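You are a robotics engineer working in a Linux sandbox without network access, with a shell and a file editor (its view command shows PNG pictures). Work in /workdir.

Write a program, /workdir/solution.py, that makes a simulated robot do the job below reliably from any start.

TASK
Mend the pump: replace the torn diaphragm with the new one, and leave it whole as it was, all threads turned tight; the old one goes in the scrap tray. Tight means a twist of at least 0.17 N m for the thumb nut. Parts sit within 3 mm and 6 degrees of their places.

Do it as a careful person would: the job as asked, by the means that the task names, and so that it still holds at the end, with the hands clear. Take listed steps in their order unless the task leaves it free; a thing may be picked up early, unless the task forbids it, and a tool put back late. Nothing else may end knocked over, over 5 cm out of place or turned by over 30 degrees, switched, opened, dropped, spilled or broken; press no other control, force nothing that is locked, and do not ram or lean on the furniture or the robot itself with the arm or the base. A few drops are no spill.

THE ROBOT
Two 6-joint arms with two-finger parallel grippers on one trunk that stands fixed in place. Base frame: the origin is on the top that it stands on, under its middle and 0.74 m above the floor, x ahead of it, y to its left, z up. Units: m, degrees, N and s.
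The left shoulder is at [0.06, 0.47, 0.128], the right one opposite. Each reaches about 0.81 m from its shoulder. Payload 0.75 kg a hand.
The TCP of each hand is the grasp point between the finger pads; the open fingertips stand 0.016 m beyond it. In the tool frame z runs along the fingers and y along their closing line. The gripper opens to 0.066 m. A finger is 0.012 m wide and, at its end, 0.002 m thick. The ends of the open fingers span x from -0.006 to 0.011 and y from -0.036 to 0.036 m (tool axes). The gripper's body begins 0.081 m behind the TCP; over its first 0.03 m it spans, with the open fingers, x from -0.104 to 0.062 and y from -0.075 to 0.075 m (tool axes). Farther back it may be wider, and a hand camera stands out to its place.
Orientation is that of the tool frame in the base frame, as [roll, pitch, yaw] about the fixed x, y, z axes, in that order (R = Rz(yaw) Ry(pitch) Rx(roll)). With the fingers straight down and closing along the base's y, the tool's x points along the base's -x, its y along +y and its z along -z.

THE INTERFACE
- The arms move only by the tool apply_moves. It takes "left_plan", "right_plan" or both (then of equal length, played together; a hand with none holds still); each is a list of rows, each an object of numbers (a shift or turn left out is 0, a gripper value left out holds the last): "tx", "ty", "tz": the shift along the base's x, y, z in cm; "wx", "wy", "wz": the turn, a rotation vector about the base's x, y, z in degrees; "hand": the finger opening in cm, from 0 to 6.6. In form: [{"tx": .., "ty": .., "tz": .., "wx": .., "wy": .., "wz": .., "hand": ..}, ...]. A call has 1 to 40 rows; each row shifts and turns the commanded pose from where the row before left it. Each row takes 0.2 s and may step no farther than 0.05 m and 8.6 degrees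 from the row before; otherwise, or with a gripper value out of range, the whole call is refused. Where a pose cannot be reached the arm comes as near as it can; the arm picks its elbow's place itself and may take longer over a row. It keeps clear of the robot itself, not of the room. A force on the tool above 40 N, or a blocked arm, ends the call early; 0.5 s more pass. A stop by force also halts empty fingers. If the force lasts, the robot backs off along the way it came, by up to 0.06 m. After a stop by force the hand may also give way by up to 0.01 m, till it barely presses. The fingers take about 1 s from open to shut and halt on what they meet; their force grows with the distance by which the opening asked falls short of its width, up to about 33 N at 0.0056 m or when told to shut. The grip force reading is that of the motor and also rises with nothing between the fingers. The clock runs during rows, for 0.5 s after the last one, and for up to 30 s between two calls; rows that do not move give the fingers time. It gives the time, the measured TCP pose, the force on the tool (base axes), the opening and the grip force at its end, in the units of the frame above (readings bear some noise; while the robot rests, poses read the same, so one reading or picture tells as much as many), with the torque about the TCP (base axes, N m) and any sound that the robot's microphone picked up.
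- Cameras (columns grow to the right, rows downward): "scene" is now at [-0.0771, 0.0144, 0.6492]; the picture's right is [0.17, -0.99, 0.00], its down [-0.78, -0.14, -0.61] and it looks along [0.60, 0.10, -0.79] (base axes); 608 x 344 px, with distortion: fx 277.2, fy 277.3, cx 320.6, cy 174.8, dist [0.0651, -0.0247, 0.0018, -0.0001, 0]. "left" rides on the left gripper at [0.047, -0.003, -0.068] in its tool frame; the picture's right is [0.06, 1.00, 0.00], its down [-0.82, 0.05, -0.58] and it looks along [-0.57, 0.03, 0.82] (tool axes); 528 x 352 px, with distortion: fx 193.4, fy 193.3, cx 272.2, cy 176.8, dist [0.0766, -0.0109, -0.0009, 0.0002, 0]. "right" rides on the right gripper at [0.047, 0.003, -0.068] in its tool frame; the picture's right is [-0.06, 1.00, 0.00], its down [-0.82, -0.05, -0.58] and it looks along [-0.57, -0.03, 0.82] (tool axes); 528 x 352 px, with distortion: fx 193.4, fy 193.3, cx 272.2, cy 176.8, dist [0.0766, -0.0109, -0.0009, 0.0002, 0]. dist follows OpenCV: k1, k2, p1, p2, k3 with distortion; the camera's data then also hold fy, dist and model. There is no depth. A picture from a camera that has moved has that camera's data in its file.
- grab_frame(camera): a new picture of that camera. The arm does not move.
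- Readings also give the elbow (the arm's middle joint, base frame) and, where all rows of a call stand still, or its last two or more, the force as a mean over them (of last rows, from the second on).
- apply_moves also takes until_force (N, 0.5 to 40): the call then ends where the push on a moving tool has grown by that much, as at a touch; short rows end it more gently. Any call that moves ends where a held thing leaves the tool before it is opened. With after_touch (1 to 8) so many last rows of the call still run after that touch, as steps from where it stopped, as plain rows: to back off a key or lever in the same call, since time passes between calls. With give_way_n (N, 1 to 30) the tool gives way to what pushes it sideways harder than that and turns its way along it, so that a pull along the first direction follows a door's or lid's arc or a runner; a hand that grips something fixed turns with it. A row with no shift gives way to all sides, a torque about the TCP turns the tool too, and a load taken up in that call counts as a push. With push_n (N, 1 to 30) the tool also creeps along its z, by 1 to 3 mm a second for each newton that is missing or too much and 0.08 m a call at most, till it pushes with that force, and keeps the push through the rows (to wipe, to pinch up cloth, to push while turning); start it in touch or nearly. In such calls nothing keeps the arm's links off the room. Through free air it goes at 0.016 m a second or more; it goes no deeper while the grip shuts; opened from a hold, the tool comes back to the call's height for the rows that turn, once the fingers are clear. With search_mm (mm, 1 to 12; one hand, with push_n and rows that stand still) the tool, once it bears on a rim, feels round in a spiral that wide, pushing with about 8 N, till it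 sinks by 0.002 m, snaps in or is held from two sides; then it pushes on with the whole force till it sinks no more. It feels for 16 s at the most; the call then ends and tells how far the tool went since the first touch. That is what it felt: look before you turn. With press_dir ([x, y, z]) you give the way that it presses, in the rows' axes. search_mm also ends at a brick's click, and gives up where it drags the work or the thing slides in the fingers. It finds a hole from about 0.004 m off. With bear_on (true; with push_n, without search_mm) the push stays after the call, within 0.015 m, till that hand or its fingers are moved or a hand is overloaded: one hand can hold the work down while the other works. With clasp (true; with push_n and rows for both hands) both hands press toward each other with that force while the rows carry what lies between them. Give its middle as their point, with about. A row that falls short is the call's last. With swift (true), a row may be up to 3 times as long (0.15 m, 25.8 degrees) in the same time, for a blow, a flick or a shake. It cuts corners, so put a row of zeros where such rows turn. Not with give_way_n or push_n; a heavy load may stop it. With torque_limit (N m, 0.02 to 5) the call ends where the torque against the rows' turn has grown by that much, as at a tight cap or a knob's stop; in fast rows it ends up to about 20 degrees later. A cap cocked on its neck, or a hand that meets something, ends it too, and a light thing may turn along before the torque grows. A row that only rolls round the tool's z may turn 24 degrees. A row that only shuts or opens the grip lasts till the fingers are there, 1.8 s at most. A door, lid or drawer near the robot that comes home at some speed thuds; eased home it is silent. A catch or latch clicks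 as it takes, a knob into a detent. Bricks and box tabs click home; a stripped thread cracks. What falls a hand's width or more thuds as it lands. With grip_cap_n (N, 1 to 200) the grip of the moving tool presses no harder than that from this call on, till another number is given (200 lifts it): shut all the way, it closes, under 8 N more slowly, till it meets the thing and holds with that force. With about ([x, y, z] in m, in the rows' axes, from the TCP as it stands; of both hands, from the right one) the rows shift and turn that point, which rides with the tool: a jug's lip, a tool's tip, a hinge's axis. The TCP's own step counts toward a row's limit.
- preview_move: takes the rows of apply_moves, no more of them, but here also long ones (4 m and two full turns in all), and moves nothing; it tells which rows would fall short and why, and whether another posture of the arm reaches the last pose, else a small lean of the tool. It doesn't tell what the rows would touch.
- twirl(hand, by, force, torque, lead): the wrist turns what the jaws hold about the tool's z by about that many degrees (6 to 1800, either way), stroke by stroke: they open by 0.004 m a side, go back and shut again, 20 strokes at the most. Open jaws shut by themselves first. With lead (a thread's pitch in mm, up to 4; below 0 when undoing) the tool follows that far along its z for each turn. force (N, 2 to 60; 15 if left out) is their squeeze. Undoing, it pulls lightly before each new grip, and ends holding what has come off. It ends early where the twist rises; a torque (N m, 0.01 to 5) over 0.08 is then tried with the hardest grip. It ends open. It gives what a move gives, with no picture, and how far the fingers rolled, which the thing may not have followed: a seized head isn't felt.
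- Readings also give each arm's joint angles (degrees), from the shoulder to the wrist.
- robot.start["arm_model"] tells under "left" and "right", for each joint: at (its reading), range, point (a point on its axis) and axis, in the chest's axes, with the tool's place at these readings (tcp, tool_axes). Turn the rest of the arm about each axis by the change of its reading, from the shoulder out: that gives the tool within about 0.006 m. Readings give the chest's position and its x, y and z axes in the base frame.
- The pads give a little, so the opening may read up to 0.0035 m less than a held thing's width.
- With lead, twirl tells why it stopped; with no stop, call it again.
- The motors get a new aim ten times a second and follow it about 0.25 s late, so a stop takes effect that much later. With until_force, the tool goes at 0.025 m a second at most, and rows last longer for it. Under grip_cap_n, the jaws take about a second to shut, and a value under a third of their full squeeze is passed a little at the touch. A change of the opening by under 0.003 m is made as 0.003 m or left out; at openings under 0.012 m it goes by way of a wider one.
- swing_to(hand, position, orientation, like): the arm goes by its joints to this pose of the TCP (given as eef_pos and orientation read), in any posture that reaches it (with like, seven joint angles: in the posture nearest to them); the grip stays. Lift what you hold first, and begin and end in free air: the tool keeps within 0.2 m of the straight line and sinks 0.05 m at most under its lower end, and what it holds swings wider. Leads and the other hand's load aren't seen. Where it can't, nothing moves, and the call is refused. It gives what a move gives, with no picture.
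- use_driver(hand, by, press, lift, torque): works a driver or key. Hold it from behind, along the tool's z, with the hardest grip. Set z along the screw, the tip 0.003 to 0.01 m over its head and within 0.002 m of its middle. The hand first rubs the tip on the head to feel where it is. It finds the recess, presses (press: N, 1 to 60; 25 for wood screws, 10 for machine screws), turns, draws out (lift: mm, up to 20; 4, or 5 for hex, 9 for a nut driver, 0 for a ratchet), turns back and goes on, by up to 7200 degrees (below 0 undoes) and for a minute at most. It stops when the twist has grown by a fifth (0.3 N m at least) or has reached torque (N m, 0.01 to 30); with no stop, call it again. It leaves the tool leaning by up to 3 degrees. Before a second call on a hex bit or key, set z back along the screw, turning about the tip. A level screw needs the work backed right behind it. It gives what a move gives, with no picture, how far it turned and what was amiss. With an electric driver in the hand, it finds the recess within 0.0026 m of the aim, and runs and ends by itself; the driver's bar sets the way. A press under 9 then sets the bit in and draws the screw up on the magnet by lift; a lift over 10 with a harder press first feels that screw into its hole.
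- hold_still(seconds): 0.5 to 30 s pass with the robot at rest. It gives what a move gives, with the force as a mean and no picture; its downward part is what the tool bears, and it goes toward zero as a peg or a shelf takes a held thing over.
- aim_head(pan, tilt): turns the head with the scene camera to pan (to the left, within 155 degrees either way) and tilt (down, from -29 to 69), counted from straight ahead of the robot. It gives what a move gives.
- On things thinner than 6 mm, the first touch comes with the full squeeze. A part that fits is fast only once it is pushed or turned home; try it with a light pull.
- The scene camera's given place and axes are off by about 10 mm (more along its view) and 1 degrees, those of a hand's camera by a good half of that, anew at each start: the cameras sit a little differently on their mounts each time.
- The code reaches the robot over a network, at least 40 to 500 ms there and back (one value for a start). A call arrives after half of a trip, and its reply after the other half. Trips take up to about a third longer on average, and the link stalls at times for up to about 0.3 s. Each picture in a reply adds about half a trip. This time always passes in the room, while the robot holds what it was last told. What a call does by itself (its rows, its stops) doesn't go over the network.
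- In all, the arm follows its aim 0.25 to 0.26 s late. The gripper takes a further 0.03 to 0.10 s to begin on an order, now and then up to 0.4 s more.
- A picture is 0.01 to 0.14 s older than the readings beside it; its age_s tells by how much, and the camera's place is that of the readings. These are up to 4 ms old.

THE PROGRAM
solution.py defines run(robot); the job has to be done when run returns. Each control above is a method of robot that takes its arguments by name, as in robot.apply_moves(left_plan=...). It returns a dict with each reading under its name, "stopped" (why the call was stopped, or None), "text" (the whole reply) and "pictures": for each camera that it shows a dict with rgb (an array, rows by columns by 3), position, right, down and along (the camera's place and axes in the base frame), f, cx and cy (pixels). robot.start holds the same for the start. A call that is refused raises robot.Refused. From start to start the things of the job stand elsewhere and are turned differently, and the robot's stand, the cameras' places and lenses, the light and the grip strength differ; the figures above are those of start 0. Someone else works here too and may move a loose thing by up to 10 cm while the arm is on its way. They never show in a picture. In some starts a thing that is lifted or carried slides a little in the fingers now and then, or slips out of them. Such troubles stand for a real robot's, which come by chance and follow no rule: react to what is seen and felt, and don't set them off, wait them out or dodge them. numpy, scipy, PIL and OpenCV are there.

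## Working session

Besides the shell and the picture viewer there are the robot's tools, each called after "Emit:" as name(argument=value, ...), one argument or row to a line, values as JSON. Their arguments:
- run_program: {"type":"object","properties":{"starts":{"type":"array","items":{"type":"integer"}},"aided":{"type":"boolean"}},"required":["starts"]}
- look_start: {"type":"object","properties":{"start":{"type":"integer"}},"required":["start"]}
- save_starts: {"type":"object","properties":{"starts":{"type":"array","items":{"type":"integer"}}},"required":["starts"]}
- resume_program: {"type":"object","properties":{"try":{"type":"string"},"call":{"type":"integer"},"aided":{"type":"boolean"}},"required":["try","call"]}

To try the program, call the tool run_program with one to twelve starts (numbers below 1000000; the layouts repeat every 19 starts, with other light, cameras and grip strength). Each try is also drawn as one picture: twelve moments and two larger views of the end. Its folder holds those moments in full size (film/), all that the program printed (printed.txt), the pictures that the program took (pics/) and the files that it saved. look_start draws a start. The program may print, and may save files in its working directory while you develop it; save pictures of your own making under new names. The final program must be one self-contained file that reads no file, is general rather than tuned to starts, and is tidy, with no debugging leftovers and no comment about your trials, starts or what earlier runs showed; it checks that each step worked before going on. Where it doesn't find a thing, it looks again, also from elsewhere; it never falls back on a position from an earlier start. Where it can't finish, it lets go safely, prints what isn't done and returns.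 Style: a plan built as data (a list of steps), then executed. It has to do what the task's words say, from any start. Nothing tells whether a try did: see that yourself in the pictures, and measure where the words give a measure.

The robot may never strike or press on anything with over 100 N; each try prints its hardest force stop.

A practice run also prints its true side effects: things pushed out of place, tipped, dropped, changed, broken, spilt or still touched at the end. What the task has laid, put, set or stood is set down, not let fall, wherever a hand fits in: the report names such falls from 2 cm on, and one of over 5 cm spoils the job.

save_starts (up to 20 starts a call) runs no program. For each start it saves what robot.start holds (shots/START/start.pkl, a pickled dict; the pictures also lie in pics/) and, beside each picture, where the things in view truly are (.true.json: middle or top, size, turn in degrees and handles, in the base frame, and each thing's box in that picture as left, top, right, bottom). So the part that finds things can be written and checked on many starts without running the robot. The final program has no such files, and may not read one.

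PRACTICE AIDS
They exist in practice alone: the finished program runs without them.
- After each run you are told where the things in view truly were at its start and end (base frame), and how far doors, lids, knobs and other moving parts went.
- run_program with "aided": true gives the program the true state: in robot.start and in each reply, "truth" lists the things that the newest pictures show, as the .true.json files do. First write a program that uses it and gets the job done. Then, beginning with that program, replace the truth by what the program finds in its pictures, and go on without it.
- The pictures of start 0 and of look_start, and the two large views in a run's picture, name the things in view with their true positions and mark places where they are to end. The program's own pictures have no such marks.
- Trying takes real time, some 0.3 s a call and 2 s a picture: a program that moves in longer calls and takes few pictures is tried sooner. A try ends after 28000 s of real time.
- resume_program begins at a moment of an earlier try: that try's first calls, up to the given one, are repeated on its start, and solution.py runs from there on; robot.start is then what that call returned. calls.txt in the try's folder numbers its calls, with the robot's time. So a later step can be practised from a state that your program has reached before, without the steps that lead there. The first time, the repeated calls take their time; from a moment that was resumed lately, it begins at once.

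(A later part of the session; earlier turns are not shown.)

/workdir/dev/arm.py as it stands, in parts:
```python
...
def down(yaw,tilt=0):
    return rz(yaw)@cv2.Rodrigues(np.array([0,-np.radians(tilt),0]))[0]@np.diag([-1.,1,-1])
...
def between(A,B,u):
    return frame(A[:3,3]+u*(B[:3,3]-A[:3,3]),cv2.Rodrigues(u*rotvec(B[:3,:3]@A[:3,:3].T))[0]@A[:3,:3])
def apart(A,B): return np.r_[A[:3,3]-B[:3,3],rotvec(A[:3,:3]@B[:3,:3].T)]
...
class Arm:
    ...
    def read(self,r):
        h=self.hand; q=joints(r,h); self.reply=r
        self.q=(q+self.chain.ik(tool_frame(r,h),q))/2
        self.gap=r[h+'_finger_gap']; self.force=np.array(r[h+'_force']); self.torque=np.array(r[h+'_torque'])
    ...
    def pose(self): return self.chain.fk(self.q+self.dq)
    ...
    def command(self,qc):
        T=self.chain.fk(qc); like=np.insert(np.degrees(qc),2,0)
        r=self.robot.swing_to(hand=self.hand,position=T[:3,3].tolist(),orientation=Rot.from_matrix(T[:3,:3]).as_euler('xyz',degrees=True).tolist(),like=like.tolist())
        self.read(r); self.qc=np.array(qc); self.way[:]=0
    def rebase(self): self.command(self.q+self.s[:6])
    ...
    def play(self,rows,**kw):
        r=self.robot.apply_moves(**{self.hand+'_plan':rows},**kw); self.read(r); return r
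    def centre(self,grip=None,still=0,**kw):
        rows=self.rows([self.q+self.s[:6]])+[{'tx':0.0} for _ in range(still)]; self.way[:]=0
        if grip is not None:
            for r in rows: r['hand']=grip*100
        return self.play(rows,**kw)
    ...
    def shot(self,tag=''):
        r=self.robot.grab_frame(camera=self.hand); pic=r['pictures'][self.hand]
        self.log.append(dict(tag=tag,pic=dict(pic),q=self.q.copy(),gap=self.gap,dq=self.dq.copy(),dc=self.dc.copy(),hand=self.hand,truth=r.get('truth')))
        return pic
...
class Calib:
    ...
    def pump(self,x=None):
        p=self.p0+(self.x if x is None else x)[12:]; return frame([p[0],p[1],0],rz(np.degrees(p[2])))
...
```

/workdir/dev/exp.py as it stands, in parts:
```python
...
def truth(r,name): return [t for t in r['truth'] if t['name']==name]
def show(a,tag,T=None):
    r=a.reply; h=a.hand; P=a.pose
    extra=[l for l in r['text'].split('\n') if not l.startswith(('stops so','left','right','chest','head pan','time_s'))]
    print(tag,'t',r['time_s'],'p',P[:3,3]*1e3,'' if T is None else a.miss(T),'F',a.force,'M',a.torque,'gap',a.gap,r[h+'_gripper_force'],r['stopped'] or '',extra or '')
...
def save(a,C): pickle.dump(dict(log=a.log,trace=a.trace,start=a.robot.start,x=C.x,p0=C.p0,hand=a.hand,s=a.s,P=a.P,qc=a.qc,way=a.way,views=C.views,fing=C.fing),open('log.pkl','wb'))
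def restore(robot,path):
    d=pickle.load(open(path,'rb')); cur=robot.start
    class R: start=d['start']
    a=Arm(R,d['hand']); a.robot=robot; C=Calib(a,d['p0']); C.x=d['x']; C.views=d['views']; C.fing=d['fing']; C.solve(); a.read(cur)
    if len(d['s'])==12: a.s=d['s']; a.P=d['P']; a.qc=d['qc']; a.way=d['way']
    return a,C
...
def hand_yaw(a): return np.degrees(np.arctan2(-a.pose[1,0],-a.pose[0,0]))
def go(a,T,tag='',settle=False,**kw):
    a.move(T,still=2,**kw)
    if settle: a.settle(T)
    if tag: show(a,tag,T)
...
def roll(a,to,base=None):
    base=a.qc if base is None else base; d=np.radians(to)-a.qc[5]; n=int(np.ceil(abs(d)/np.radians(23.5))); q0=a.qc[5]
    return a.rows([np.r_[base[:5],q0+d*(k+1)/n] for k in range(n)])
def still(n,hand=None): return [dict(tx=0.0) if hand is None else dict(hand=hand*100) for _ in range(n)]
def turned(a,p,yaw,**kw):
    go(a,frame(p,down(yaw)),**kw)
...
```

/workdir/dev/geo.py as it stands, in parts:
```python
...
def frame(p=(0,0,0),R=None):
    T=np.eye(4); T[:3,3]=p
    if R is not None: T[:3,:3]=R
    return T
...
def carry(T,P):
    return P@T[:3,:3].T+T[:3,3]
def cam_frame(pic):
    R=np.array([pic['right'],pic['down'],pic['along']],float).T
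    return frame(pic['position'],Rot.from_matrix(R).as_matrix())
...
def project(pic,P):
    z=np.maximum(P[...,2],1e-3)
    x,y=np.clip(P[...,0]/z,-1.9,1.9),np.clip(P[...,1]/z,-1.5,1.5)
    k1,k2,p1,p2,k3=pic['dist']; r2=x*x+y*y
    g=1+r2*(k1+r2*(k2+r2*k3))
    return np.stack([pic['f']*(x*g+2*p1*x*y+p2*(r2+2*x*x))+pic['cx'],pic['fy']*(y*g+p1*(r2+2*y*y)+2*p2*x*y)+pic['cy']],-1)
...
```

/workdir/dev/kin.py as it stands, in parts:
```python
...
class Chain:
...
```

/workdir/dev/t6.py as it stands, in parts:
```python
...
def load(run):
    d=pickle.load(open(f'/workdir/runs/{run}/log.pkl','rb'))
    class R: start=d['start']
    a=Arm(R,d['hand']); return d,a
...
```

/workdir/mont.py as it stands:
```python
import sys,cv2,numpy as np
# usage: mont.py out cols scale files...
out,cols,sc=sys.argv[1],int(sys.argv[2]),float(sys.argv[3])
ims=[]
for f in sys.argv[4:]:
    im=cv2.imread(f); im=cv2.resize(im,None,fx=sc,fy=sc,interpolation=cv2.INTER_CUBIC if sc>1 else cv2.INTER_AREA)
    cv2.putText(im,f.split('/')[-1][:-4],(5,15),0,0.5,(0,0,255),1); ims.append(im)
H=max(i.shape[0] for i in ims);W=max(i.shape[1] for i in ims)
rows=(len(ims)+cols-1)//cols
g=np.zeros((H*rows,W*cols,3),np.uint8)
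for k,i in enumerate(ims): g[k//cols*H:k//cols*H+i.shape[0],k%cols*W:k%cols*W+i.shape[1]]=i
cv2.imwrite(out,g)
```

```bash
cd /workdir; cat > solution.py <<'EOF'
import sys; sys.path.insert(0,'/workdir/dev')
from exp import *
def run(robot):
    a,C=restore(robot,'/workdir/runs/018_start0/log.pkl')
    try:
        P=C.pump(); c=P[:3,3]; n=carry(P,np.array([STUD,STUD,0])); y=hand_yaw(a)
        turned(a,n+[0,0,.160],y,settle=True,tag='centre'); a.centre(grip=0,still=5,grip_cap_n=200); show(a,'grip')
        q0=np.degrees(a.qc[5])
        for k in range(1,40):
            r=a.play(roll(a,q0-4*k)+still(3)); t=[t for t in r['truth'] if t['name']=='thumb nut'][-1]
            extra=[l for l in r['text'].split('\n') if not l.startswith(('stops so','left','right','chest','head pan','time_s'))]
            if k%3==0: a.shot('t'); t=truth(a.log[-1],'thumb nut')[-1]
            print(4*k,'lag %.2f'%np.degrees(a.q[5]-a.qc[5]),'Mz',a.torque[2],a.gap,a.pose[:3,3]*1e3,t['yaw'],extra)
    finally: save(a,C)
EOF
```

```text
(no output)
```

Emit:
resume_program(
  try="018_start0",
  call=367,
  aided=true,
)

```text
start 0: the program ran to its end; ended at 831 s after 55 calls; force stops 1, the hardest at 44 N; side effects: mend nut1 is still touched; picture: runs/019_start0/film.png
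truly, at the start (base frame, m): new diaphragm middle [0.237, -0.078, 0.006], turned 163.0 degrees; valve head middle [0.152, 0.095, 0.124], turned 45.0 degrees; thumb nut middle [0.152, 0.069, 0.146], turned 45.0 degrees; thumb nut middle [0.152, 0.122, 0.146], turned 45.0 degrees; torn diaphragm middle [0.152, 0.095, 0.104], turned 45.0 degrees; mend scrap top [0.401, 0.158, 0.004], turned 76.0 degrees; scrap tray middle [0.401, 0.158, 0.015], turned 76.0 degrees
truly, at the end (base frame, m): new diaphragm middle [0.151, 0.096, 0.104], turned -135.0 degrees; valve head middle [0.152, 0.096, 0.124], turned 45.0 degrees; thumb nut middle [0.277, 0.202, 0.009], turned 7.0 degrees; thumb nut middle [0.152, 0.122, 0.146], turned -144.0 degrees; torn diaphragm middle [0.4, 0.162, 0.01], turned -14.0 degrees; mend scrap top [0.401, 0.158, 0.004], turned 76.0 degrees; scrap tray middle [0.401, 0.158, 0.015], turned 76.0 degrees; repair leaflet middle [-0.219, 0.074, 0.133], turned 51.0 degrees
 -0.04] gap 0.0228 33.0  
4 lag 0.11 Mz 0.03 0.0224 [152.21 121.03 160.87] -127.0 []
8 lag 0.51 Mz 0.1 0.022 [152.1  120.78 160.92] -127.0 []
12 lag 0.82 Mz 0.17 0.022 [152.1  120.73 160.92] -127.0 []
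16 lag 0.92 Mz 0.29 0.022 [152.11 120.78 160.97] -129.0 []
20 lag 0.97 Mz 0.29 0.022 [151.99 120.74 160.97] -132.0 []
24 lag 1.13 Mz 0.31 0.022 [151.94 120.73 160.97] -135.0 []
28 lag 1.21 Mz 0.31 0.022 [151.73 120.64 160.97] -138.0 []
32 lag 1.51 Mz 0.34 0.022 [151.85 120.69 160.97] -141.0 []
36 lag 1.17 Mz 0.32 0.0224 [151.27 120.5  160.97] -142.0 []
40 lag 1.77 Mz 0.32 0.0224 [150.46 120.39 160.97] -142.0 []
44 lag 0.62 Mz 0.13 0.0224 [149.78 120.11 161.02] -143.0 []
48 lag 0.89 Mz 0.15 0.022 [148.93 120.3  161.06] -143.0 []
52 lag 0.73 Mz 0.15 0.0217 [148.11 120.44 161.01] -143.0 []
56 lag 0.60 Mz 0.19 0.0217 [147.22 120.36 161.32] -143.0 []
60 lag 1.09 Mz 0.31 0.0213 [146.68 120.5  161.26] -143.0 []
64 lag 0.37 Mz 0.07 0.0209 [145.65 121.06 161.  ] -143.0 []
68 lag 1.36 Mz 0.3 0.0209 [145.05 121.26 161.  ] -144.0 []
72 lag 0.31 Mz 0.09 0.0194 [144.21 122.43 161.19] -144.0 []
76 lag 0.40 Mz 0.17 0.0186 [143.76 122.98 161.24] -144.0 []
80 lag 0.75 Mz 0.23 0.0182 [143.1  123.51 161.65] -144.0 []
84 lag 0.85 Mz 0.25 0.0179 [142.87 124.36 161.38] -144.0 []
88 lag 1.06 Mz 0.28 0.0175 [142.14 124.78 161.85] -144.0 []
92 lag 1.36 Mz 0.33 0.0163 [142.08 126.   161.69] -144.0 []
96 lag 1.10 Mz 0.29 0.0148 [141.76 127.83 161.85] -144.0 []
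100 lag 1.22 Mz 0.3 0.0141 [141.47 128.75 162.15] -144.0 []
104 lag 1.33 Mz 0.33 0.0133 [141.82 129.42 162.2 ] -144.0 []
108 lag 0.34 Mz 0.16 0.011 [142.46 131.06 162.  ] -144.0 []
112 lag 0.43 Mz 0.19 0.0091 [142.79 132.19 162.11] -144.0 []
116 lag 0.61 Mz 0.15 0.008 [143.49 133.04 162.41] -144.0 []
120 lag 0.60 Mz 0.2 0.0068 [143.71 133.87 162.26] -144.0 []
124 lag 3.66 Mz -0.01 0.0 [146.1  136.33 162.63] -144.0 ['stopped in row 2 (left hand): the force on the tool passed its limit at 44 N (the readings are from after the stop); the commanded pose is now the measured one']
128 lag 4.45 Mz 0.03 0.0 [146.24 136.43 162.58] -144.0 []
132 lag 4.44 Mz 0.07 0.0 [146.32 136.76 162.33] -144.0 []
136 lag 4.42 Mz 0.01 0.0 [146.63 136.95 162.24] -144.0 []
140 lag 4.82 Mz 0.04 0.0 [146.81 137.01 162.24] -144.0 []
144 lag 4.85 Mz 0.03 0.0 [147.08 137.32 162.25] -144.0 []
148 lag 4.83 Mz 0.02 0.0 [147.41 137.37 162.42] -144.0 []
152 lag 5.16 Mz 0.07 0.0 [147.72 137.46 162.43] -144.0 []
156 lag 5.02 Mz 0.02 0.0 [147.99 137.5  162.43] -144.0 []
```

```bash
cd /workdir/runs; d=$(ls -d */ | tail -1); echo $d; cat ${d}printed.txt | cut -c1-160 | head -22;  tail -1 ${d}calls.txt
```

```text
019_start0/
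centre t 772.8 p [151.87 121.41 160.61] [-0.37  0.15  0.61 -0.1  -0.1  -0.11] F [-0.2 -0.3 -2.3] M [-0.12 -0.03  0.02] gap 0.0323 0.1  
grip t 774.7 p [152.47 121.12 160.87]  F [ 1.5 -3.9  0. ] M [ 0.17  0.03 -0.04] gap 0.0228 33.0  
4 lag 0.11 Mz 0.03 0.0224 [152.21 121.03 160.87] -127.0 []
8 lag 0.51 Mz 0.1 0.022 [152.1  120.78 160.92] -127.0 []
12 lag 0.82 Mz 0.17 0.022 [152.1  120.73 160.92] -127.0 []
16 lag 0.92 Mz 0.29 0.022 [152.11 120.78 160.97] -129.0 []
20 lag 0.97 Mz 0.29 0.022 [151.99 120.74 160.97] -132.0 []
24 lag 1.13 Mz 0.31 0.022 [151.94 120.73 160.97] -135.0 []
28 lag 1.21 Mz 0.31 0.022 [151.73 120.64 160.97] -138.0 []
32 lag 1.51 Mz 0.34 0.022 [151.85 120.69 160.97] -141.0 []
36 lag 1.17 Mz 0.32 0.0224 [151.27 120.5  160.97] -142.0 []
40 lag 1.77 Mz 0.32 0.0224 [150.46 120.39 160.97] -142.0 []
44 lag 0.62 Mz 0.13 0.0224 [149.78 120.11 161.02] -143.0 []
48 lag 0.89 Mz 0.15 0.022 [148.93 120.3  161.06] -143.0 []
52 lag 0.73 Mz 0.15 0.0217 [148.11 120.44 161.01] -143.0 []
56 lag 0.60 Mz 0.19 0.0217 [147.22 120.36 161.32] -143.0 []
60 lag 1.09 Mz 0.31 0.0213 [146.68 120.5  161.26] -143.0 []
64 lag 0.37 Mz 0.07 0.0209 [145.65 121.06 161.  ] -143.0 []
68 lag 1.36 Mz 0.3 0.0209 [145.05 121.26 161.  ] -144.0 []
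72 lag 0.31 Mz 0.09 0.0194 [144.21 122.43 161.19] -144.0 []
76 lag 0.40 Mz 0.17 0.0186 [143.76 122.98 161.24] -144.0 []
80 lag 0.75 Mz 0.23 0.0182 [143.1  123.51 161.65] -144.0 []
422 830.8 s grab_frame
```

```bash
cd /workdir; ls shots shots/3 shots/3/pics; python3 - <<'EOF'
import json,glob
for s in sorted(map(int,__import__('os').listdir('shots'))):
    f=glob.glob(f'shots/{s}/pics/*scene*.true.json')[0]; t=json.load(open(f)); t=t if isinstance(t,list) else t.get('things',t)
    d={x['name']:x for x in t}
    print(s,' | '.join(f"{n[:6]} {d[n]['centre'][0]:.3f},{d[n]['centre'][1]:.3f} {d[n]['yaw']:.0f}" for n in ('valve head','new diaphragm','scrap tray','repair leaflet') if n in d), [n for n in d if n not in ('valve head','new diaphragm','scrap tray','repair leaflet','thumb nut','torn diaphragm','mend scrap')])
EOF
python3 mont.py /tmp/m.png 3 1.05 $(for s in 3 5 8 14 17 7 11 2 9; do ls shots/$s/pics/*scene.png; done)
```

```text
shots:
0
1
10
11
12
13
14
15
16
17
18
2
3
5
6
7
8
9

shots/3:
pics
start.pkl

shots/3/pics:
000_left.json
000_left.png
000_left.true.json
000_right.json
000_right.png
000_right.true.json
000_scene.json
000_scene.png
000_scene.true.json
0 valve  0.152,0.095 45 | new di 0.237,-0.078 163 | scrap  0.401,0.158 76 []
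1 valve  0.152,0.095 45 | new di 0.266,-0.128 -29 | scrap  0.180,0.277 15 []
2 valve  0.152,0.095 45 | new di 0.284,-0.072 11 | scrap  0.365,0.251 26 []
3 valve  0.131,0.046 -135 | new di 0.104,0.146 156 | repair 0.441,0.163 -149 []
5 valve  0.131,0.046 -135 | new di 0.061,0.242 -70 | repair 0.432,0.177 -137 []
6 valve  0.152,0.095 45 | new di 0.114,-0.035 14 | scrap  0.263,0.371 71 []
7 valve  0.090,-0.075 90 | new di 0.295,-0.285 62 []
8 valve  0.131,0.046 -135 | new di 0.004,0.130 -78 | repair 0.509,0.125 -118 []
9 valve  0.152,0.095 45 | new di 0.234,0.174 -29 | scrap  0.303,0.307 30 []
10 valve  0.152,0.095 45 | new di 0.192,-0.140 -63 | scrap  0.351,0.267 18 []
11 valve  0.117,0.060 45 | new di 0.080,-0.207 -69 | scrap  0.322,0.090 35 []
12 valve  0.117,0.060 45 | new di 0.100,-0.087 55 | scrap  0.354,0.168 22 []
13 valve  0.117,0.060 45 | new di 0.121,-0.243 -147 | scrap  0.191,0.243 50 []
14 valve  0.131,0.046 -135 | new di 0.194,0.287 51 | repair 0.435,0.112 -139 []
15 valve  0.117,0.060 45 | new di 0.112,-0.061 -49 | scrap  0.363,0.161 41 []
16 valve  0.090,-0.075 90 | new di 0.276,-0.174 122 []
17 valve  0.360,-0.075 -90 | new di 0.159,-0.031 -47 | scrap  0.254,-0.308 -110 ['spare switch box']
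18 valve  0.117,0.060 45 | new di 0.233,-0.119 -122 | scrap  0.383,0.136 68 []
```

View /tmp/m.png

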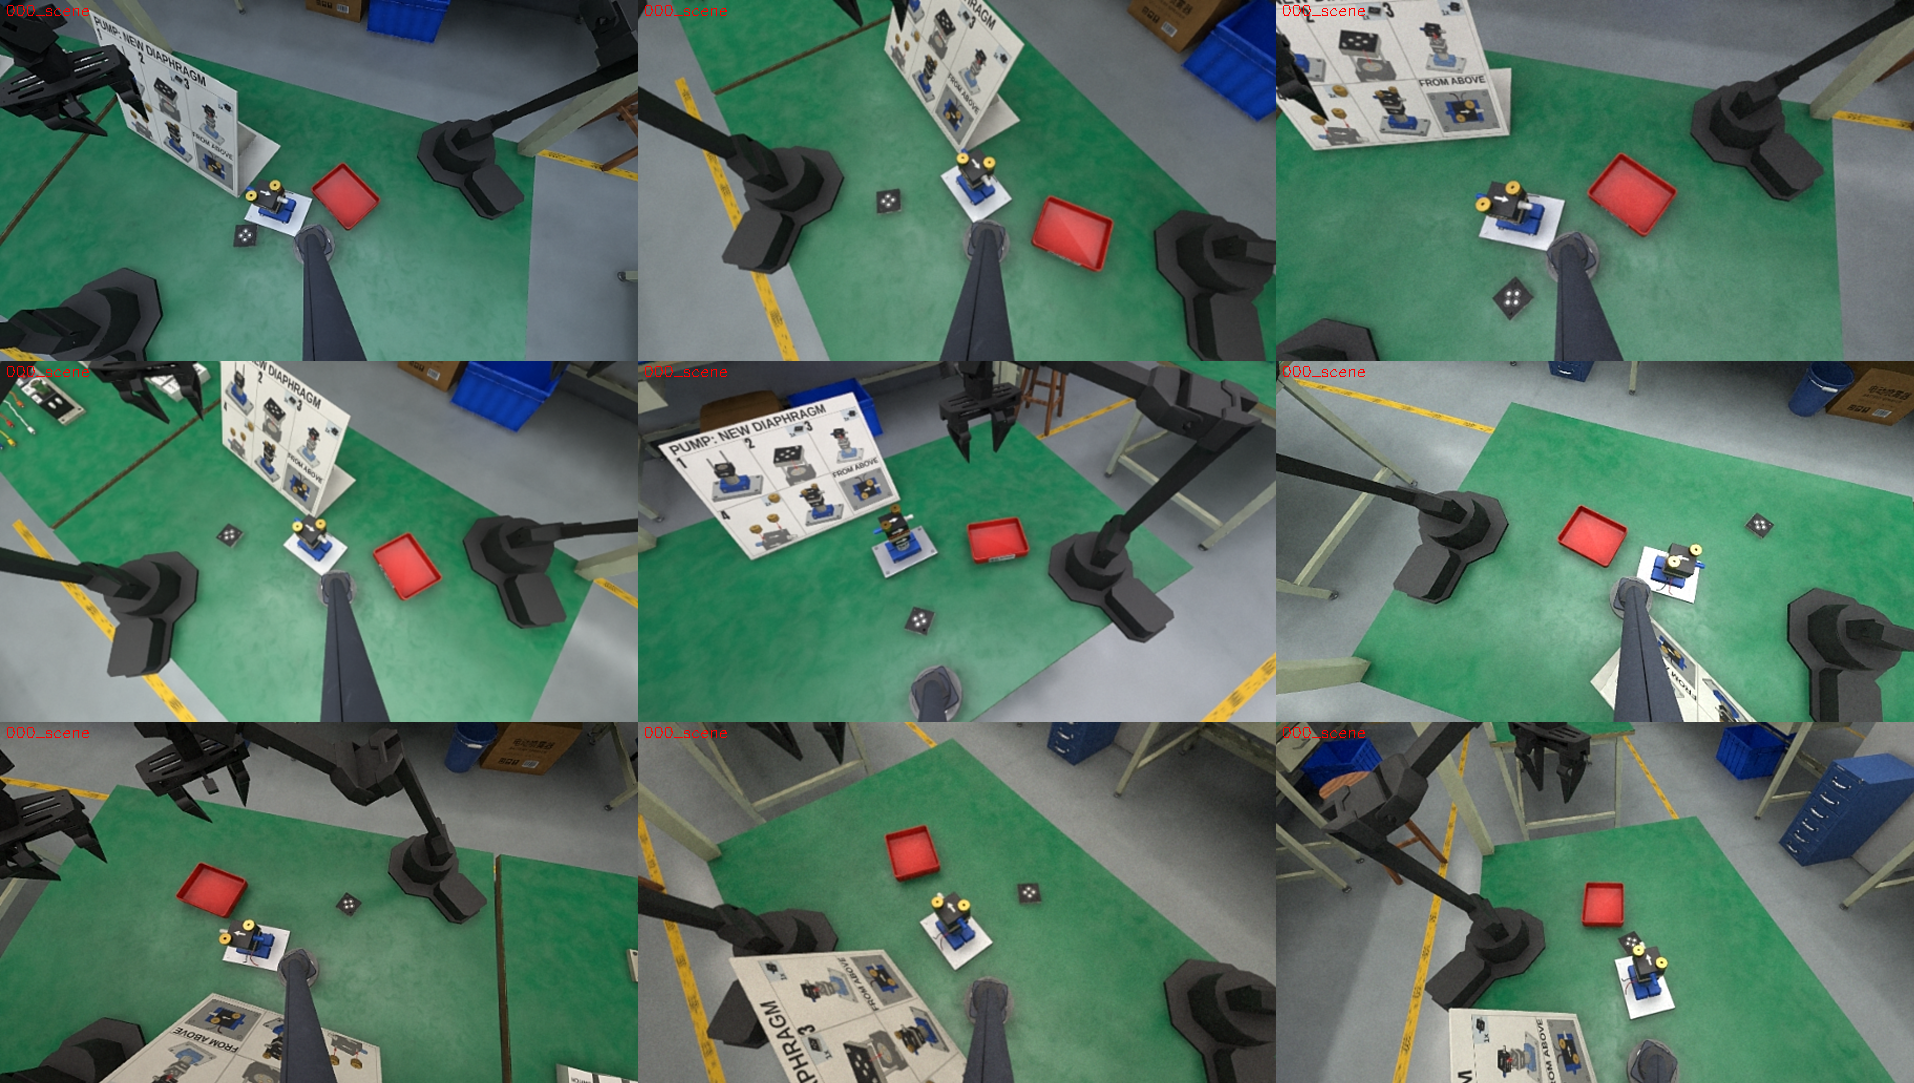

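```bash
cd /workdir; cat > solution.py <<'EOF'
import sys; sys.path.insert(0,'/workdir/dev')
from exp import *
def run(robot):
    a=Arm(robot,'left'); a.rebase(); out=[]
    r=robot.aim_head(pan=15,tilt=25); print(r['text'][-300:],r['pictures'].keys())
    p=np.array([.33,.1,.36])
    base=down(-75,0)
    for R,pp in ((Rot.from_euler('z',15,degrees=True).as_matrix()@Rot.from_euler('y',25,degrees=True).as_matrix()@down(y),p) for y in (-90,0,-180+10)):
        T=frame(pp,R); 
        try: go(a,between(a.pose,T,.5)); go(a,T,'view')
        except Exception as e: print(e); continue
        out.append((a.q.copy(),robot.grab_frame(camera='scene')['pictures']['scene']))
    T=frame([.25,.1,.5],down(-75,90)); go(a,between(a.pose,T,.5)); go(a,T,'view');out.append((a.q.copy(),robot.grab_frame(camera='scene')['pictures']['scene']))
    pickle.dump((robot.start,out),open('grip.pkl','wb'))
EOF
```

```text
(no output)
```

Emit:
run_program(
  starts=[0],
  aided=true,
)

```text
start 0: the program crashed; ended at 7 s after 8 calls; force stops 0; side effects: none; picture: runs/020_start0/film.png
truly, at the start (base frame, m): new diaphragm middle [0.237, -0.078, 0.006], turned 163.0 degrees; valve head middle [0.152, 0.095, 0.124], turned 45.0 degrees; thumb nut middle [0.152, 0.069, 0.146], turned 45.0 degrees; thumb nut middle [0.152, 0.122, 0.146], turned 45.0 degrees; torn diaphragm middle [0.152, 0.095, 0.104], turned 45.0 degrees; mend scrap top [0.401, 0.158, 0.004], turned 76.0 degrees; scrap tray middle [0.401, 0.158, 0.015], turned 76.0 degrees
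truly, at the end (base frame, m): new diaphragm middle [0.237, -0.078, 0.006], turned 163.0 degrees; mend scrap top [0.401, 0.158, 0.004], turned 76.0 degrees; scrap tray middle [0.401, 0.158, 0.015], turned 76.0 degrees
[0.01, -0.1, 0.01]
right_finger_gap: 0.0661
right_gripper_force: 0.1
right_joint angles: [0.0, -19.2, 0.0, 90.8, 0.1, 108.9, 0.1]
right_elbow: [0.0169, -0.47, 0.4312]
chest position: [0.0001, 0.0001, 0.1282]
chest axes: [[1.0, 0.0, 0.0], [0.0, 1.0, 0.0], [0.0, 0.0, 1.0]]
head pan, tilt: [15.0, 25.1] dict_keys([])
view t 6.4 p [317.89 174.57 354.9 ] [-12.11  74.57  -5.1    6.76  -5.06  23.36] F [-5.4  4.3 -6.4] M [-0.04 -0.07  0.05] gap 0.0661 0.0  
row 1 steps farther than a row can; nothing moved
row 1 steps farther than a row can; nothing moved
Traceback (most recent call last):
  File "solution.py", line 13, in run
    T=frame([.25,.1,.5],down(-75,90)); go(a,between(a.pose,T,.5)); go(a,T,'view');out.append((a.q.copy(),robot.grab_frame(camera='scene')['pictures']['scene']))
                                       ~~^^^^^^^^^^^^^^^^^^^^^^^^
  File "/workdir/dev/exp.py", line 33, in go
    a.move(T,still=2,**kw)
    ~~~~~~^^^^^^^^^^^^^^^^
  File "/workdir/dev/arm.py", line 85, in move
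    def move(self,T,step=0.03,**kw): return self.send(self.line(T,step),**kw)
                                            ~~~~~~~~~^^^^^^^^^^^^^^^^^^^^^^^^
  File "/workdir/dev/arm.py", line 65, in send
    r=self.play(rows,**kw)
  File "/workdir/dev/arm.py", line 50, in play
    r=self.robot.apply_moves(**{self.hand+'_plan':rows},**kw); self.read(r); return r
Refused: row 1 steps farther than a row can; nothing moved
```

```bash
cd /workdir/dev; cat > t7.py <<'EOF'
from exp import *
import glob
st,out=pickle.load(open(sorted(glob.glob('/workdir/runs/*/grip.pkl'))[-1],'rb')); ch=Chain(st,'left'); ims=[]
for q,pic in out:
    T=inv(cam_frame(pic))@ch.fk(q); eye=inv(T)[:3,3]; k=0 if abs(eye[0])>abs(eye[1]) else 1
    u=np.linspace(-.16,.16,800); v=np.linspace(-.30,.04,850); U,V=np.meshgrid(u,v); P=np.zeros(U.shape+(3,)); P[...,1-k]=U; P[...,2]=V
    uv=project(pic,carry(T,P)).astype(np.float32)
    im=cv2.remap((255*(pic['rgb'][:,:,::-1]/255.)**.5).astype(np.uint8),uv[...,0],uv[...,1],cv2.INTER_CUBIC)
    for x in range(-160,161,20): im[::5,min(799,int((x+160)*2.5))]=(0,0,255) if x else (0,255,255)
    for z in range(-300,41,20): im[min(849,int((z+300)*2.5)),::5]=(0,0,255) if z%100 else (0,255,255)
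    cv2.putText(im,'horiz='+'xy'[1-k]+str(eye.round(2)),(5,20),0,.7,(255,255,255),2); ims.append(im)
cv2.imwrite('/tmp/m.png',np.vstack([np.hstack(ims[:2]),np.hstack(ims[2:4])]))
EOF
python3 t7.py
```

```text
Traceback (most recent call last):
  File "/workdir/dev/t7.py", line 3, in <module>
    st,out=pickle.load(open(sorted(glob.glob('/workdir/runs/*/grip.pkl'))[-1],'rb')); ch=Chain(st,'left'); ims=[]
                            ~~~~~~~~~~~~~~~~~~~~~~~~~~~~~~~~~~~~~~~~~~~~~^^^^
IndexError: list index out of range
```

```bash
cd /workdir/dev; python3 - <<'EOF'
from exp import *
st=pickle.load(open('/workdir/shots/0/start.pkl','rb'))
for h in ('left','right'):
    ch=Chain(st,h); print(np.degrees(ch.range).round(0).tolist()); print(ch.points*1e3); print(ch.axes)
ch=Chain(st,'left'); p=np.array([.33,.1,.36])
for y in (-90,0,-170):
    R=Rot.from_euler('z',15,degrees=True).as_matrix()@Rot.from_euler('y',25,degrees=True).as_matrix()@down(y)
    q=ch.ik(frame(p,R),np.radians([50,0,80,0,90,0])); print(np.degrees(q),apart(ch.fk(q),frame(p,R)))
EOF
```

```text
[[-175.0, 175.0], [-104.0, 70.0], [2.0, 178.0], [-175.0, 175.0], [-105.0, 126.0], [-175.0, 175.0]]
[[ 60.1 470.1  80.2]
 [ 60.1 470.1 128.2]
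 [ 51.  475.5 433.9]
 [211.2 381.6 508.2]
 [291.3 334.6 545.4]
 [290.5 335.2 440.6]]
[[ 0.    0.   -1.  ]
 [ 0.51  0.86  0.  ]
 [ 0.51  0.86  0.  ]
 [-0.8   0.47 -0.37]
 [ 0.51  0.86  0.  ]
 [ 0.01 -0.01  1.  ]]
[[-175.0, 175.0], [-104.0, 70.0], [2.0, 178.0], [-175.0, 175.0], [-105.0, 126.0], [-175.0, 175.0]]
[[  60.1 -469.9   80.2]
 [  60.1 -469.9  128.2]
 [  17.5 -469.9  431.1]
 [ 207.2 -469.9  494.4]
 [ 302.  -469.9  526.1]
 [ 301.3 -469.8  421.4]]
[[ 0.    0.    1.  ]
 [ 0.    1.    0.  ]
 [ 0.    1.    0.  ]
 [ 0.95 -0.    0.32]
 [-0.    1.    0.  ]
 [-0.01  0.   -1.  ]]
[ 44.73  43.8    1.38  30.24 143.79  -8.88] [-0.01  0.03 -0.03  0.04 -0.06 -0.04]
[ 44.71  49.98 -11.11  33.32 148.76  85.98] [-0.01  0.04 -0.04  0.04 -0.08 -0.03]
[ 44.74  31.13  26.94  23.28 132.35 -98.09] [-0.01  0.03 -0.03  0.04 -0.06 -0.04]
```

```bash
cd /workdir; cat > solution.py <<'EOF'
import sys; sys.path.insert(0,'/workdir/dev')
from exp import *
def run(robot):
    a=Arm(robot,'left'); a.rebase(); out=[]
    r=robot.aim_head(pan=35,tilt=20)
    p=np.array([.25,.22,.38])
    for y in (-55,35,-145,-235+360):
        T=frame(p,Rot.from_euler('z',35,degrees=True).as_matrix()@Rot.from_euler('y',15,degrees=True).as_matrix()@down(y-35))
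        q=a.chain.ik(T,np.r_[a.q[:5],np.radians(np.clip(y+50,-170,170))]); print(np.degrees(q)); a.command(q); a.play(still(2))
        out.append((a.q.copy(),robot.grab_frame(camera='scene')['pictures']['scene']))
    pickle.dump((robot.start,out),open('grip.pkl','wb'))
EOF
```

```text
(no output)
```

Emit:
run_program(
  starts=[0],
  aided=true,
)

```text
start 0: the program crashed; ended at 13 s after 12 calls; force stops 0; side effects: none; picture: runs/021_start0/film.png
truly, at the start (base frame, m): new diaphragm middle [0.237, -0.078, 0.006], turned 163.0 degrees; valve head middle [0.152, 0.095, 0.124], turned 45.0 degrees; thumb nut middle [0.152, 0.069, 0.146], turned 45.0 degrees; thumb nut middle [0.152, 0.122, 0.146], turned 45.0 degrees; torn diaphragm middle [0.152, 0.095, 0.104], turned 45.0 degrees; mend scrap top [0.401, 0.158, 0.004], turned 76.0 degrees; scrap tray middle [0.401, 0.158, 0.015], turned 76.0 degrees
truly, at the end (base frame, m): new diaphragm middle [0.237, -0.078, 0.006], turned 163.0 degrees; mend scrap top [0.401, 0.158, 0.004], turned 76.0 degrees; scrap tray middle [0.401, 0.158, 0.015], turned 76.0 degrees
[ 43.52  -0.43  61.69  17.14 120.69  -2.98]
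[ 43.49  -0.45  61.73  17.19 120.64  87.01]
[ 43.53  -0.46  61.72  17.09 120.64 -92.99]
[ 43.51  -0.48  61.76  17.14 120.59 177.  ]
Traceback (most recent call last):
  File "solution.py", line 9, in run
    q=a.chain.ik(T,np.r_[a.q[:5],np.radians(np.clip(y+50,-170,170))]); print(np.degrees(q)); a.command(q); a.play(still(2))
                                                                                             ~~~~~~~~~^^^
  File "/workdir/dev/arm.py", line 40, in command
    r=self.robot.swing_to(hand=self.hand,position=T[:3,3].tolist(),orientation=Rot.from_matrix(T[:3,:3]).as_euler('xyz',degrees=True).tolist(),like=like.tolist())
Refused: it found no way there; nothing moved
```

```bash
cd /workdir/dev; python3 t7.py
```

```text
Traceback (most recent call last):
  File "/workdir/dev/t7.py", line 3, in <module>
    st,out=pickle.load(open(sorted(glob.glob('/workdir/runs/*/grip.pkl'))[-1],'rb')); ch=Chain(st,'left'); ims=[]
                            ~~~~~~~~~~~~~~~~~~~~~~~~~~~~~~~~~~~~~~~~~~~~~^^^^
IndexError: list index out of range
```

```bash
cd /workdir; sed -i 's/-235+360/110/' solution.py
```

```text
(no output)
```

Emit:
run_program(
  starts=[0],
  aided=true,
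)

```text
start 0: the program ran to its end; ended at 18 s after 14 calls; force stops 0; side effects: none; picture: runs/022_start0/film.png
truly, at the start (base frame, m): new diaphragm middle [0.237, -0.078, 0.006], turned 163.0 degrees; valve head middle [0.152, 0.095, 0.124], turned 45.0 degrees; thumb nut middle [0.152, 0.069, 0.146], turned 45.0 degrees; thumb nut middle [0.152, 0.122, 0.146], turned 45.0 degrees; torn diaphragm middle [0.152, 0.095, 0.104], turned 45.0 degrees; mend scrap top [0.401, 0.158, 0.004], turned 76.0 degrees; scrap tray middle [0.401, 0.158, 0.015], turned 76.0 degrees
truly, at the end (base frame, m): new diaphragm middle [0.237, -0.078, 0.006], turned 163.0 degrees; mend scrap top [0.401, 0.158, 0.004], turned 76.0 degrees; scrap tray middle [0.401, 0.158, 0.015], turned 76.0 degrees
[ 43.52  -0.43  61.69  17.14 120.69  -2.98]
[ 43.49  -0.45  61.73  17.19 120.64  87.01]
[ 43.53  -0.46  61.72  17.09 120.64 -92.99]
[ 43.5   -0.48  61.76  17.16 120.59 162.  ]
```

```bash
cd /workdir/dev; python3 t7.py
```

```text
(no output)
```

View /tmp/m.png

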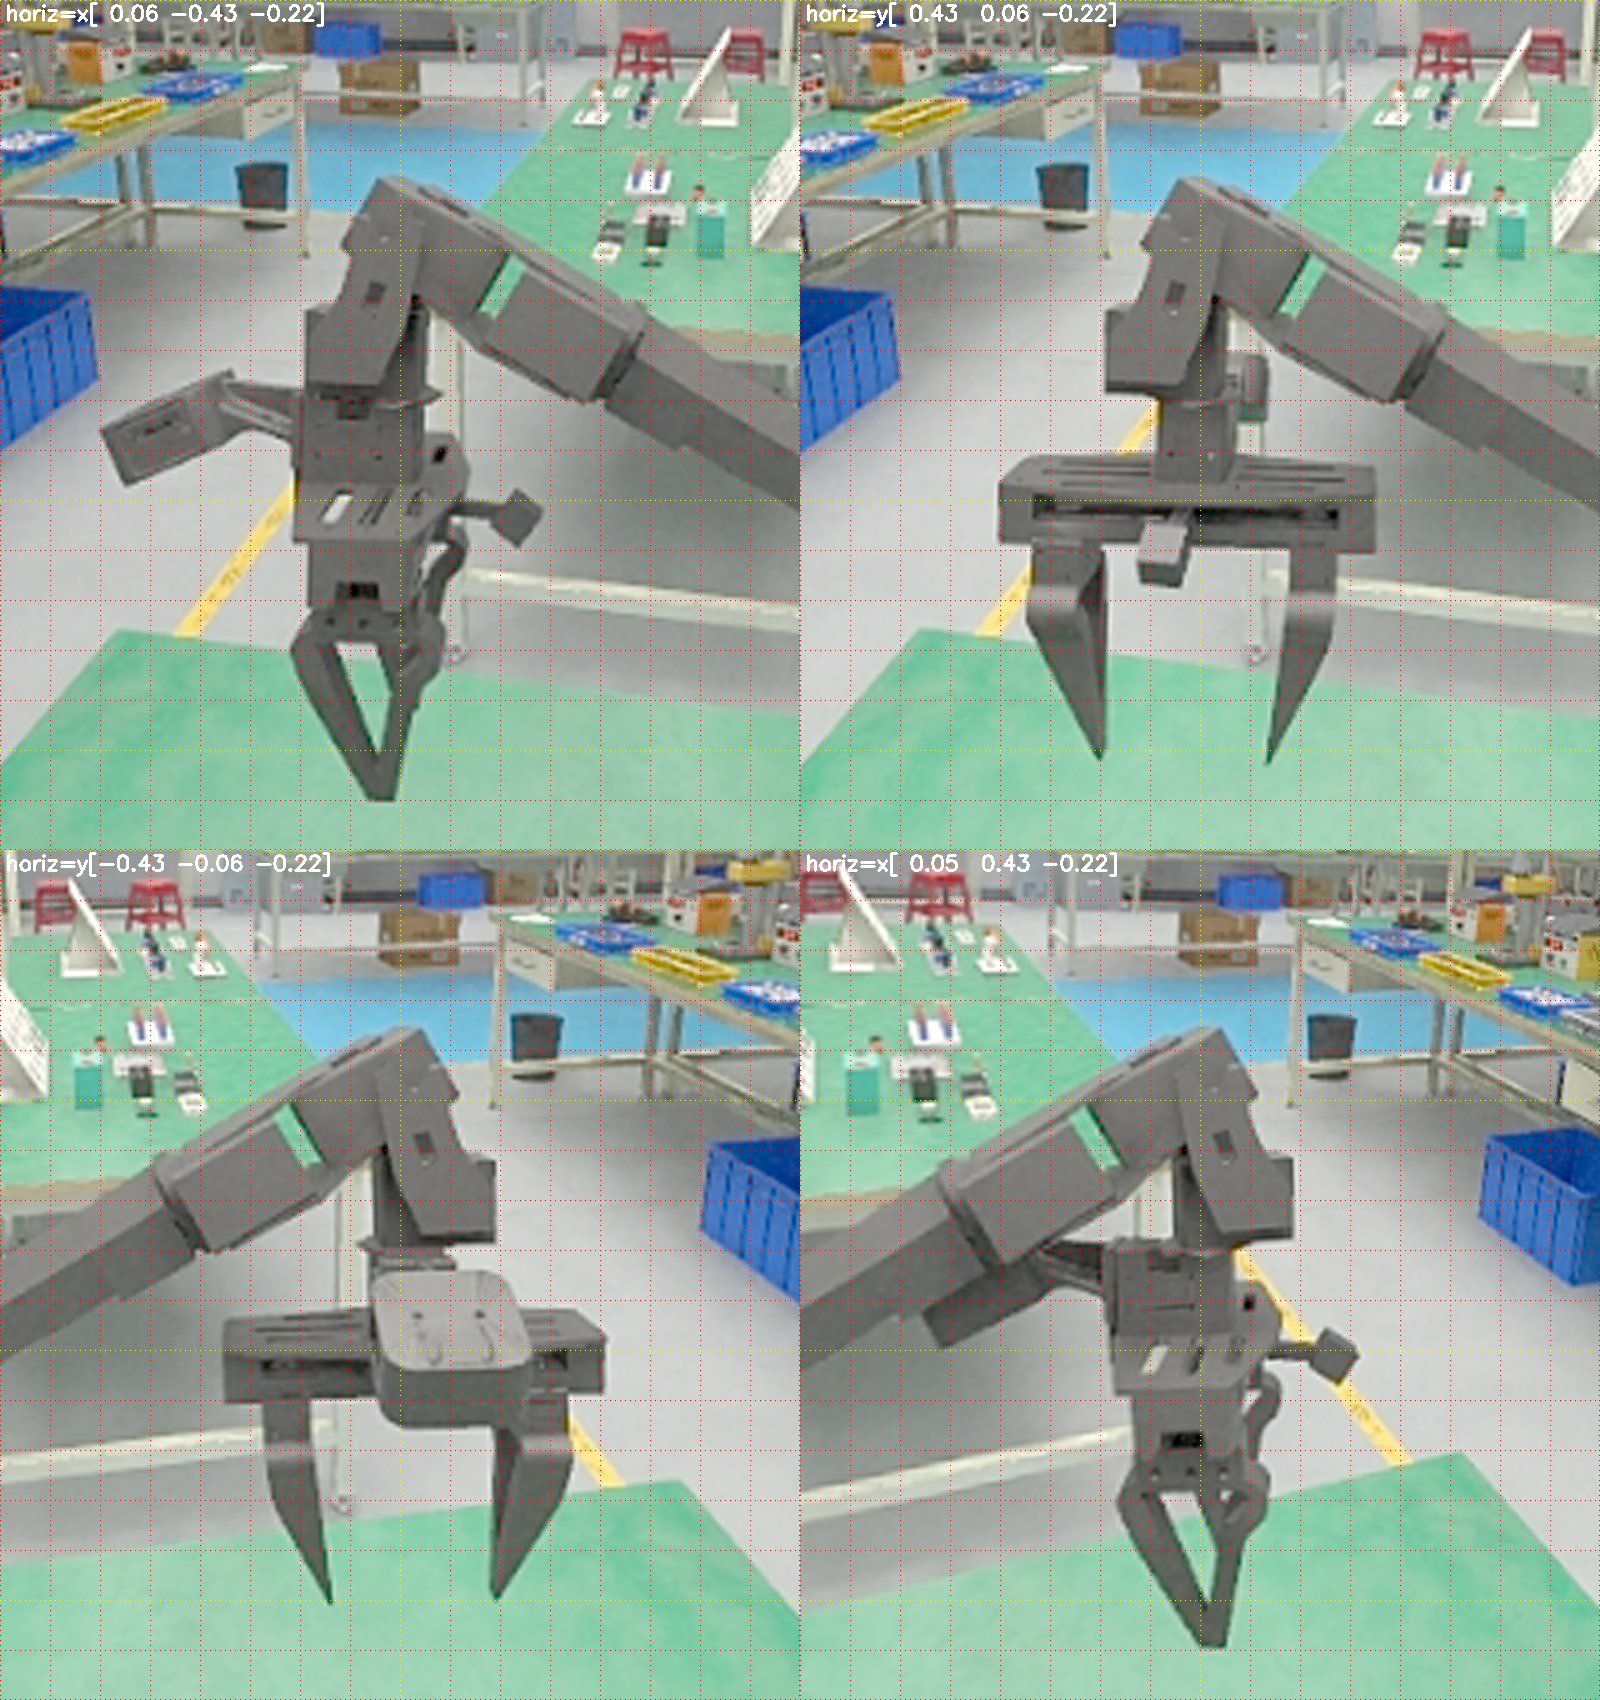

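```bash
cd /workdir; cat > solution.py <<'EOF'
import sys; sys.path.insert(0,'/workdir/dev')
from exp import *
def prev(a,poses):
    rows=[]; T=a.chain.fk(a.qc)
    for N in poses:
        e=apart(N,T); T=N; rows.append(dict(zip(('tx','ty','tz','wx','wy','wz'),np.r_[e[:3]*100,np.degrees(e[3:])].tolist())))
    return a.robot.preview_move(**{a.hand+'_plan':rows})
def run(robot):
    a=Arm(robot,'right'); a.rebase()
    d=np.array([.7,-.7,0])/np.hypot(.7,.7)
    first=True
    for z in (.16,.02):
      for rel in (0,30,60,90,120,150,180):
        y=135-rel-0
        way=[frame([.25,-.2,.2],down(45)),frame([.25,-.2,.2],down((45+y)/2)),frame(d*.2+[0,0,z],down(y))]
        r=prev(a,way+[frame(d*s+[0,0,z],down(y)) for s in np.arange(.19,.03,-.005)])
        if first: print({k:v for k,v in r.items() if k!='truth'}); first=False
        print(z,rel,r['text'][:200].replace('\n',' / '))
EOF
```

```text
(no output)
```

Emit:
run_program(
  starts=[7],
  aided=true,
)

```text
start 7: the program ran to its end; ended at 3 s after 15 calls; force stops 0; side effects: none; picture: runs/023_start7/film.png
truly, at the start (base frame, m): new diaphragm middle [0.295, -0.285, 0.006], turned 62.0 degrees; valve head middle [0.09, -0.075, 0.124], turned 90.0 degrees; thumb nut middle [0.109, -0.093, 0.146], turned 90.0 degrees; thumb nut middle [0.072, -0.056, 0.146], turned 90.0 degrees; torn diaphragm middle [0.09, -0.075, 0.104], turned 90.0 degrees; mend scrap top [0.13, 0.137, 0.004], turned 78.0 degrees
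truly, at the end (base frame, m): new diaphragm middle [0.295, -0.285, 0.006], turned 62.0 degrees; valve head middle [0.09, -0.075, 0.124], turned 90.0 degrees; thumb nut middle [0.109, -0.093, 0.146], turned 90.0 degrees; thumb nut middle [0.072, -0.056, 0.146], turned 90.0 degrees; torn diaphragm middle [0.09, -0.075, 0.104], turned 90.0 degrees; mend scrap top [0.13, 0.137, 0.004], turned 78.0 degrees
nd 0.0 degrees; no clear posture reaches the last pose from here; it does with the tool turned by [-15.0, 0.0, 0.0] degrees about the base axes)", 'pictures': {}}
0.16 0 right hand would fall short: row 28, 29, 30, 31, 32, 33, 34, 35 (row 28: the arm would meet the robot's body; short by 0.004 m and 0.0 degrees; no clear posture reaches the last pose from here; it doe
0.16 30 right hand would fall short: row 35 (row 35: the arm would meet the robot's body; short by 0.006 m and 0.0 degrees; no clear posture reaches the last pose from here; it does with the tool turned by [-
0.16 60 right hand would fall short: row 32, 33, 34, 35 (row 32: the arm would meet the robot's body; short by 0.007 m and 0.0 degrees; no clear posture reaches the last pose from here)
0.16 90 right hand would fall short: row 33, 34, 35 (row 33: the arm would meet the robot's body; short by 0.007 m and 0.0 degrees; no clear posture reaches the last pose from here)
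0.16 120 every row is in reach
0.16 150 every row is in reach
0.16 180 every row is in reach
0.02 0 right hand would fall short: row 18, 19, 20, 21, 22, 23, 24, 25, 26, 27, 28, 29, 30, 31, 32, 33, 34, 35 (row 18: the arm would meet the robot's body; short by 0.004 m and 0.0 degrees; no clear posture
0.02 30 right hand would fall short: row 27, 28, 29, 30, 31, 32, 33, 34, 35 (row 27: the arm would meet the robot's body; short by 0.007 m and 0.0 degrees; no clear posture reaches the last pose from here)
0.02 60 right hand would fall short: row 22, 23, 24, 25, 26, 27, 28, 29, 30, 31, 32, 33, 34, 35 (row 22: the arm would meet the robot's body; short by 0.008 m and 0.0 degrees; no clear posture reaches the las
0.02 90 right hand would fall short: row 22, 23, 24, 25, 26, 27, 28, 29, 30, 31, 32, 33, 34, 35 (row 22: the arm would meet the robot's body; short by 0.006 m and 0.0 degrees; no clear posture reaches the las
0.02 120 right hand would fall short: row 22, 23, 24, 25, 26, 27, 28, 29, 30, 31, 32, 33, 34, 35 (row 22: the arm would meet the robot's body; short by 0.007 m and 0.0 degrees; no clear posture reaches the las
0.02 150 right hand would fall short: row 27, 28, 29, 30, 31, 32, 33, 34, 35 (row 27: the arm would meet the robot's body; short by 0.006 m and 0.0 degrees; no clear posture reaches the last pose from here)
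0.02 180 right hand would fall short: row 25, 26, 27, 28, 29, 30, 31, 32, 33, 34, 35 (row 25: the arm would meet the robot's body; short by 0.004 m and 0.0 degrees; no clear posture reaches the last pose from
```

```bash
cd /workdir/runs; d=$(ls -d */ | tail -1); cut -c1-1500 ${d}printed.txt | head -1
```

```text
{'stopped': None, 'text': "right hand would fall short: row 28, 29, 30, 31, 32, 33, 34, 35 (row 28: the arm would meet the robot's body; short by 0.004 m and 0.0 degrees; no clear posture reaches the last pose from here; it does with the tool turned by [-15.0, 0.0, 0.0] degrees about the base axes)", 'right hand would fall short': "row 28, 29, 30, 31, 32, 33, 34, 35 (row 28: the arm would meet the robot's body; short by 0.004 m and 0.0 degrees; no clear posture reaches the last pose from here; it does with the tool turned by [-15.0, 0.0, 0.0] degrees about the base axes)", 'pictures': {}}
```

```bash
cd /workdir; python3 - <<'EOF'
s=open('solution.py').read()
s=s[:s.index("    d=np.array")]+'''    import re
    for z in (-.06,-.03,0,.04,.08,.12,.16,.2,.24):
        o=[]
        way=[frame([.25,-.2,.2],down(45)),frame([.25,-.1,.2],down(120)),frame([.2,0,z+.0],down(180))]
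        if z>=0:
          r=prev(a,way+[frame([s,0,z],down(180)) for s in np.arange(.18,-.06,-.007)]); m=re.search(r'row (\\d+)',r['text']); o.append(m and round(.18-.007*(int(m[1])-4)-.108,3))
          for x in (0.02,-.01,-.04,-.07,-.1,-.13):
            way=[frame([.25,-.2,.2],down(45)),frame([x,-.2,z],down(90))]
            r=prev(a,way+[frame([x,-s,z],down(90)) for s in np.arange(.19,.05,-.005)]); m=re.search(r'row (\\d+)',r['text']); o.append(m and round(.19-.005*(int(m[1])-3)-.108,3))
          print(z,o)
'''
open('solution.py','w').write(s)
EOF
```

```text
(no output)
```

Emit:
run_program(
  starts=[7],
  aided=true,
)

```text
start 7: the program ran to its end; ended at 8 s after 50 calls; force stops 0; side effects: none; picture: runs/024_start7/film.png
truly, at the start (base frame, m): new diaphragm middle [0.295, -0.285, 0.006], turned 62.0 degrees; valve head middle [0.09, -0.075, 0.124], turned 90.0 degrees; thumb nut middle [0.109, -0.093, 0.146], turned 90.0 degrees; thumb nut middle [0.072, -0.056, 0.146], turned 90.0 degrees; torn diaphragm middle [0.09, -0.075, 0.104], turned 90.0 degrees; mend scrap top [0.13, 0.137, 0.004], turned 78.0 degrees
truly, at the end (base frame, m): new diaphragm middle [0.295, -0.285, 0.006], turned 62.0 degrees; valve head middle [0.09, -0.075, 0.124], turned 90.0 degrees; thumb nut middle [0.109, -0.093, 0.146], turned 90.0 degrees; thumb nut middle [0.072, -0.056, 0.146], turned 90.0 degrees; torn diaphragm middle [0.09, -0.075, 0.104], turned 90.0 degrees; mend scrap top [0.13, 0.137, 0.004], turned 78.0 degrees
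0 [0.016, 0.017, 0.022, 0.017, -0.033, -0.053, None]
0.04 [0.002, 0.007, 0.022, 0.022, -0.033, None, None]
0.08 [-0.012, None, 0.017, 0.022, 0.012, None, None]
0.12 [-0.026, None, 0.007, 0.022, 0.022, None, None]
0.16 [-0.04, None, None, 0.022, 0.022, 0.007, None]
0.2 [-0.054, None, None, 0.012, 0.022, 0.017, None]
0.24 [-0.068, None, None, -0.008, 0.022, 0.022, 0.007]
```

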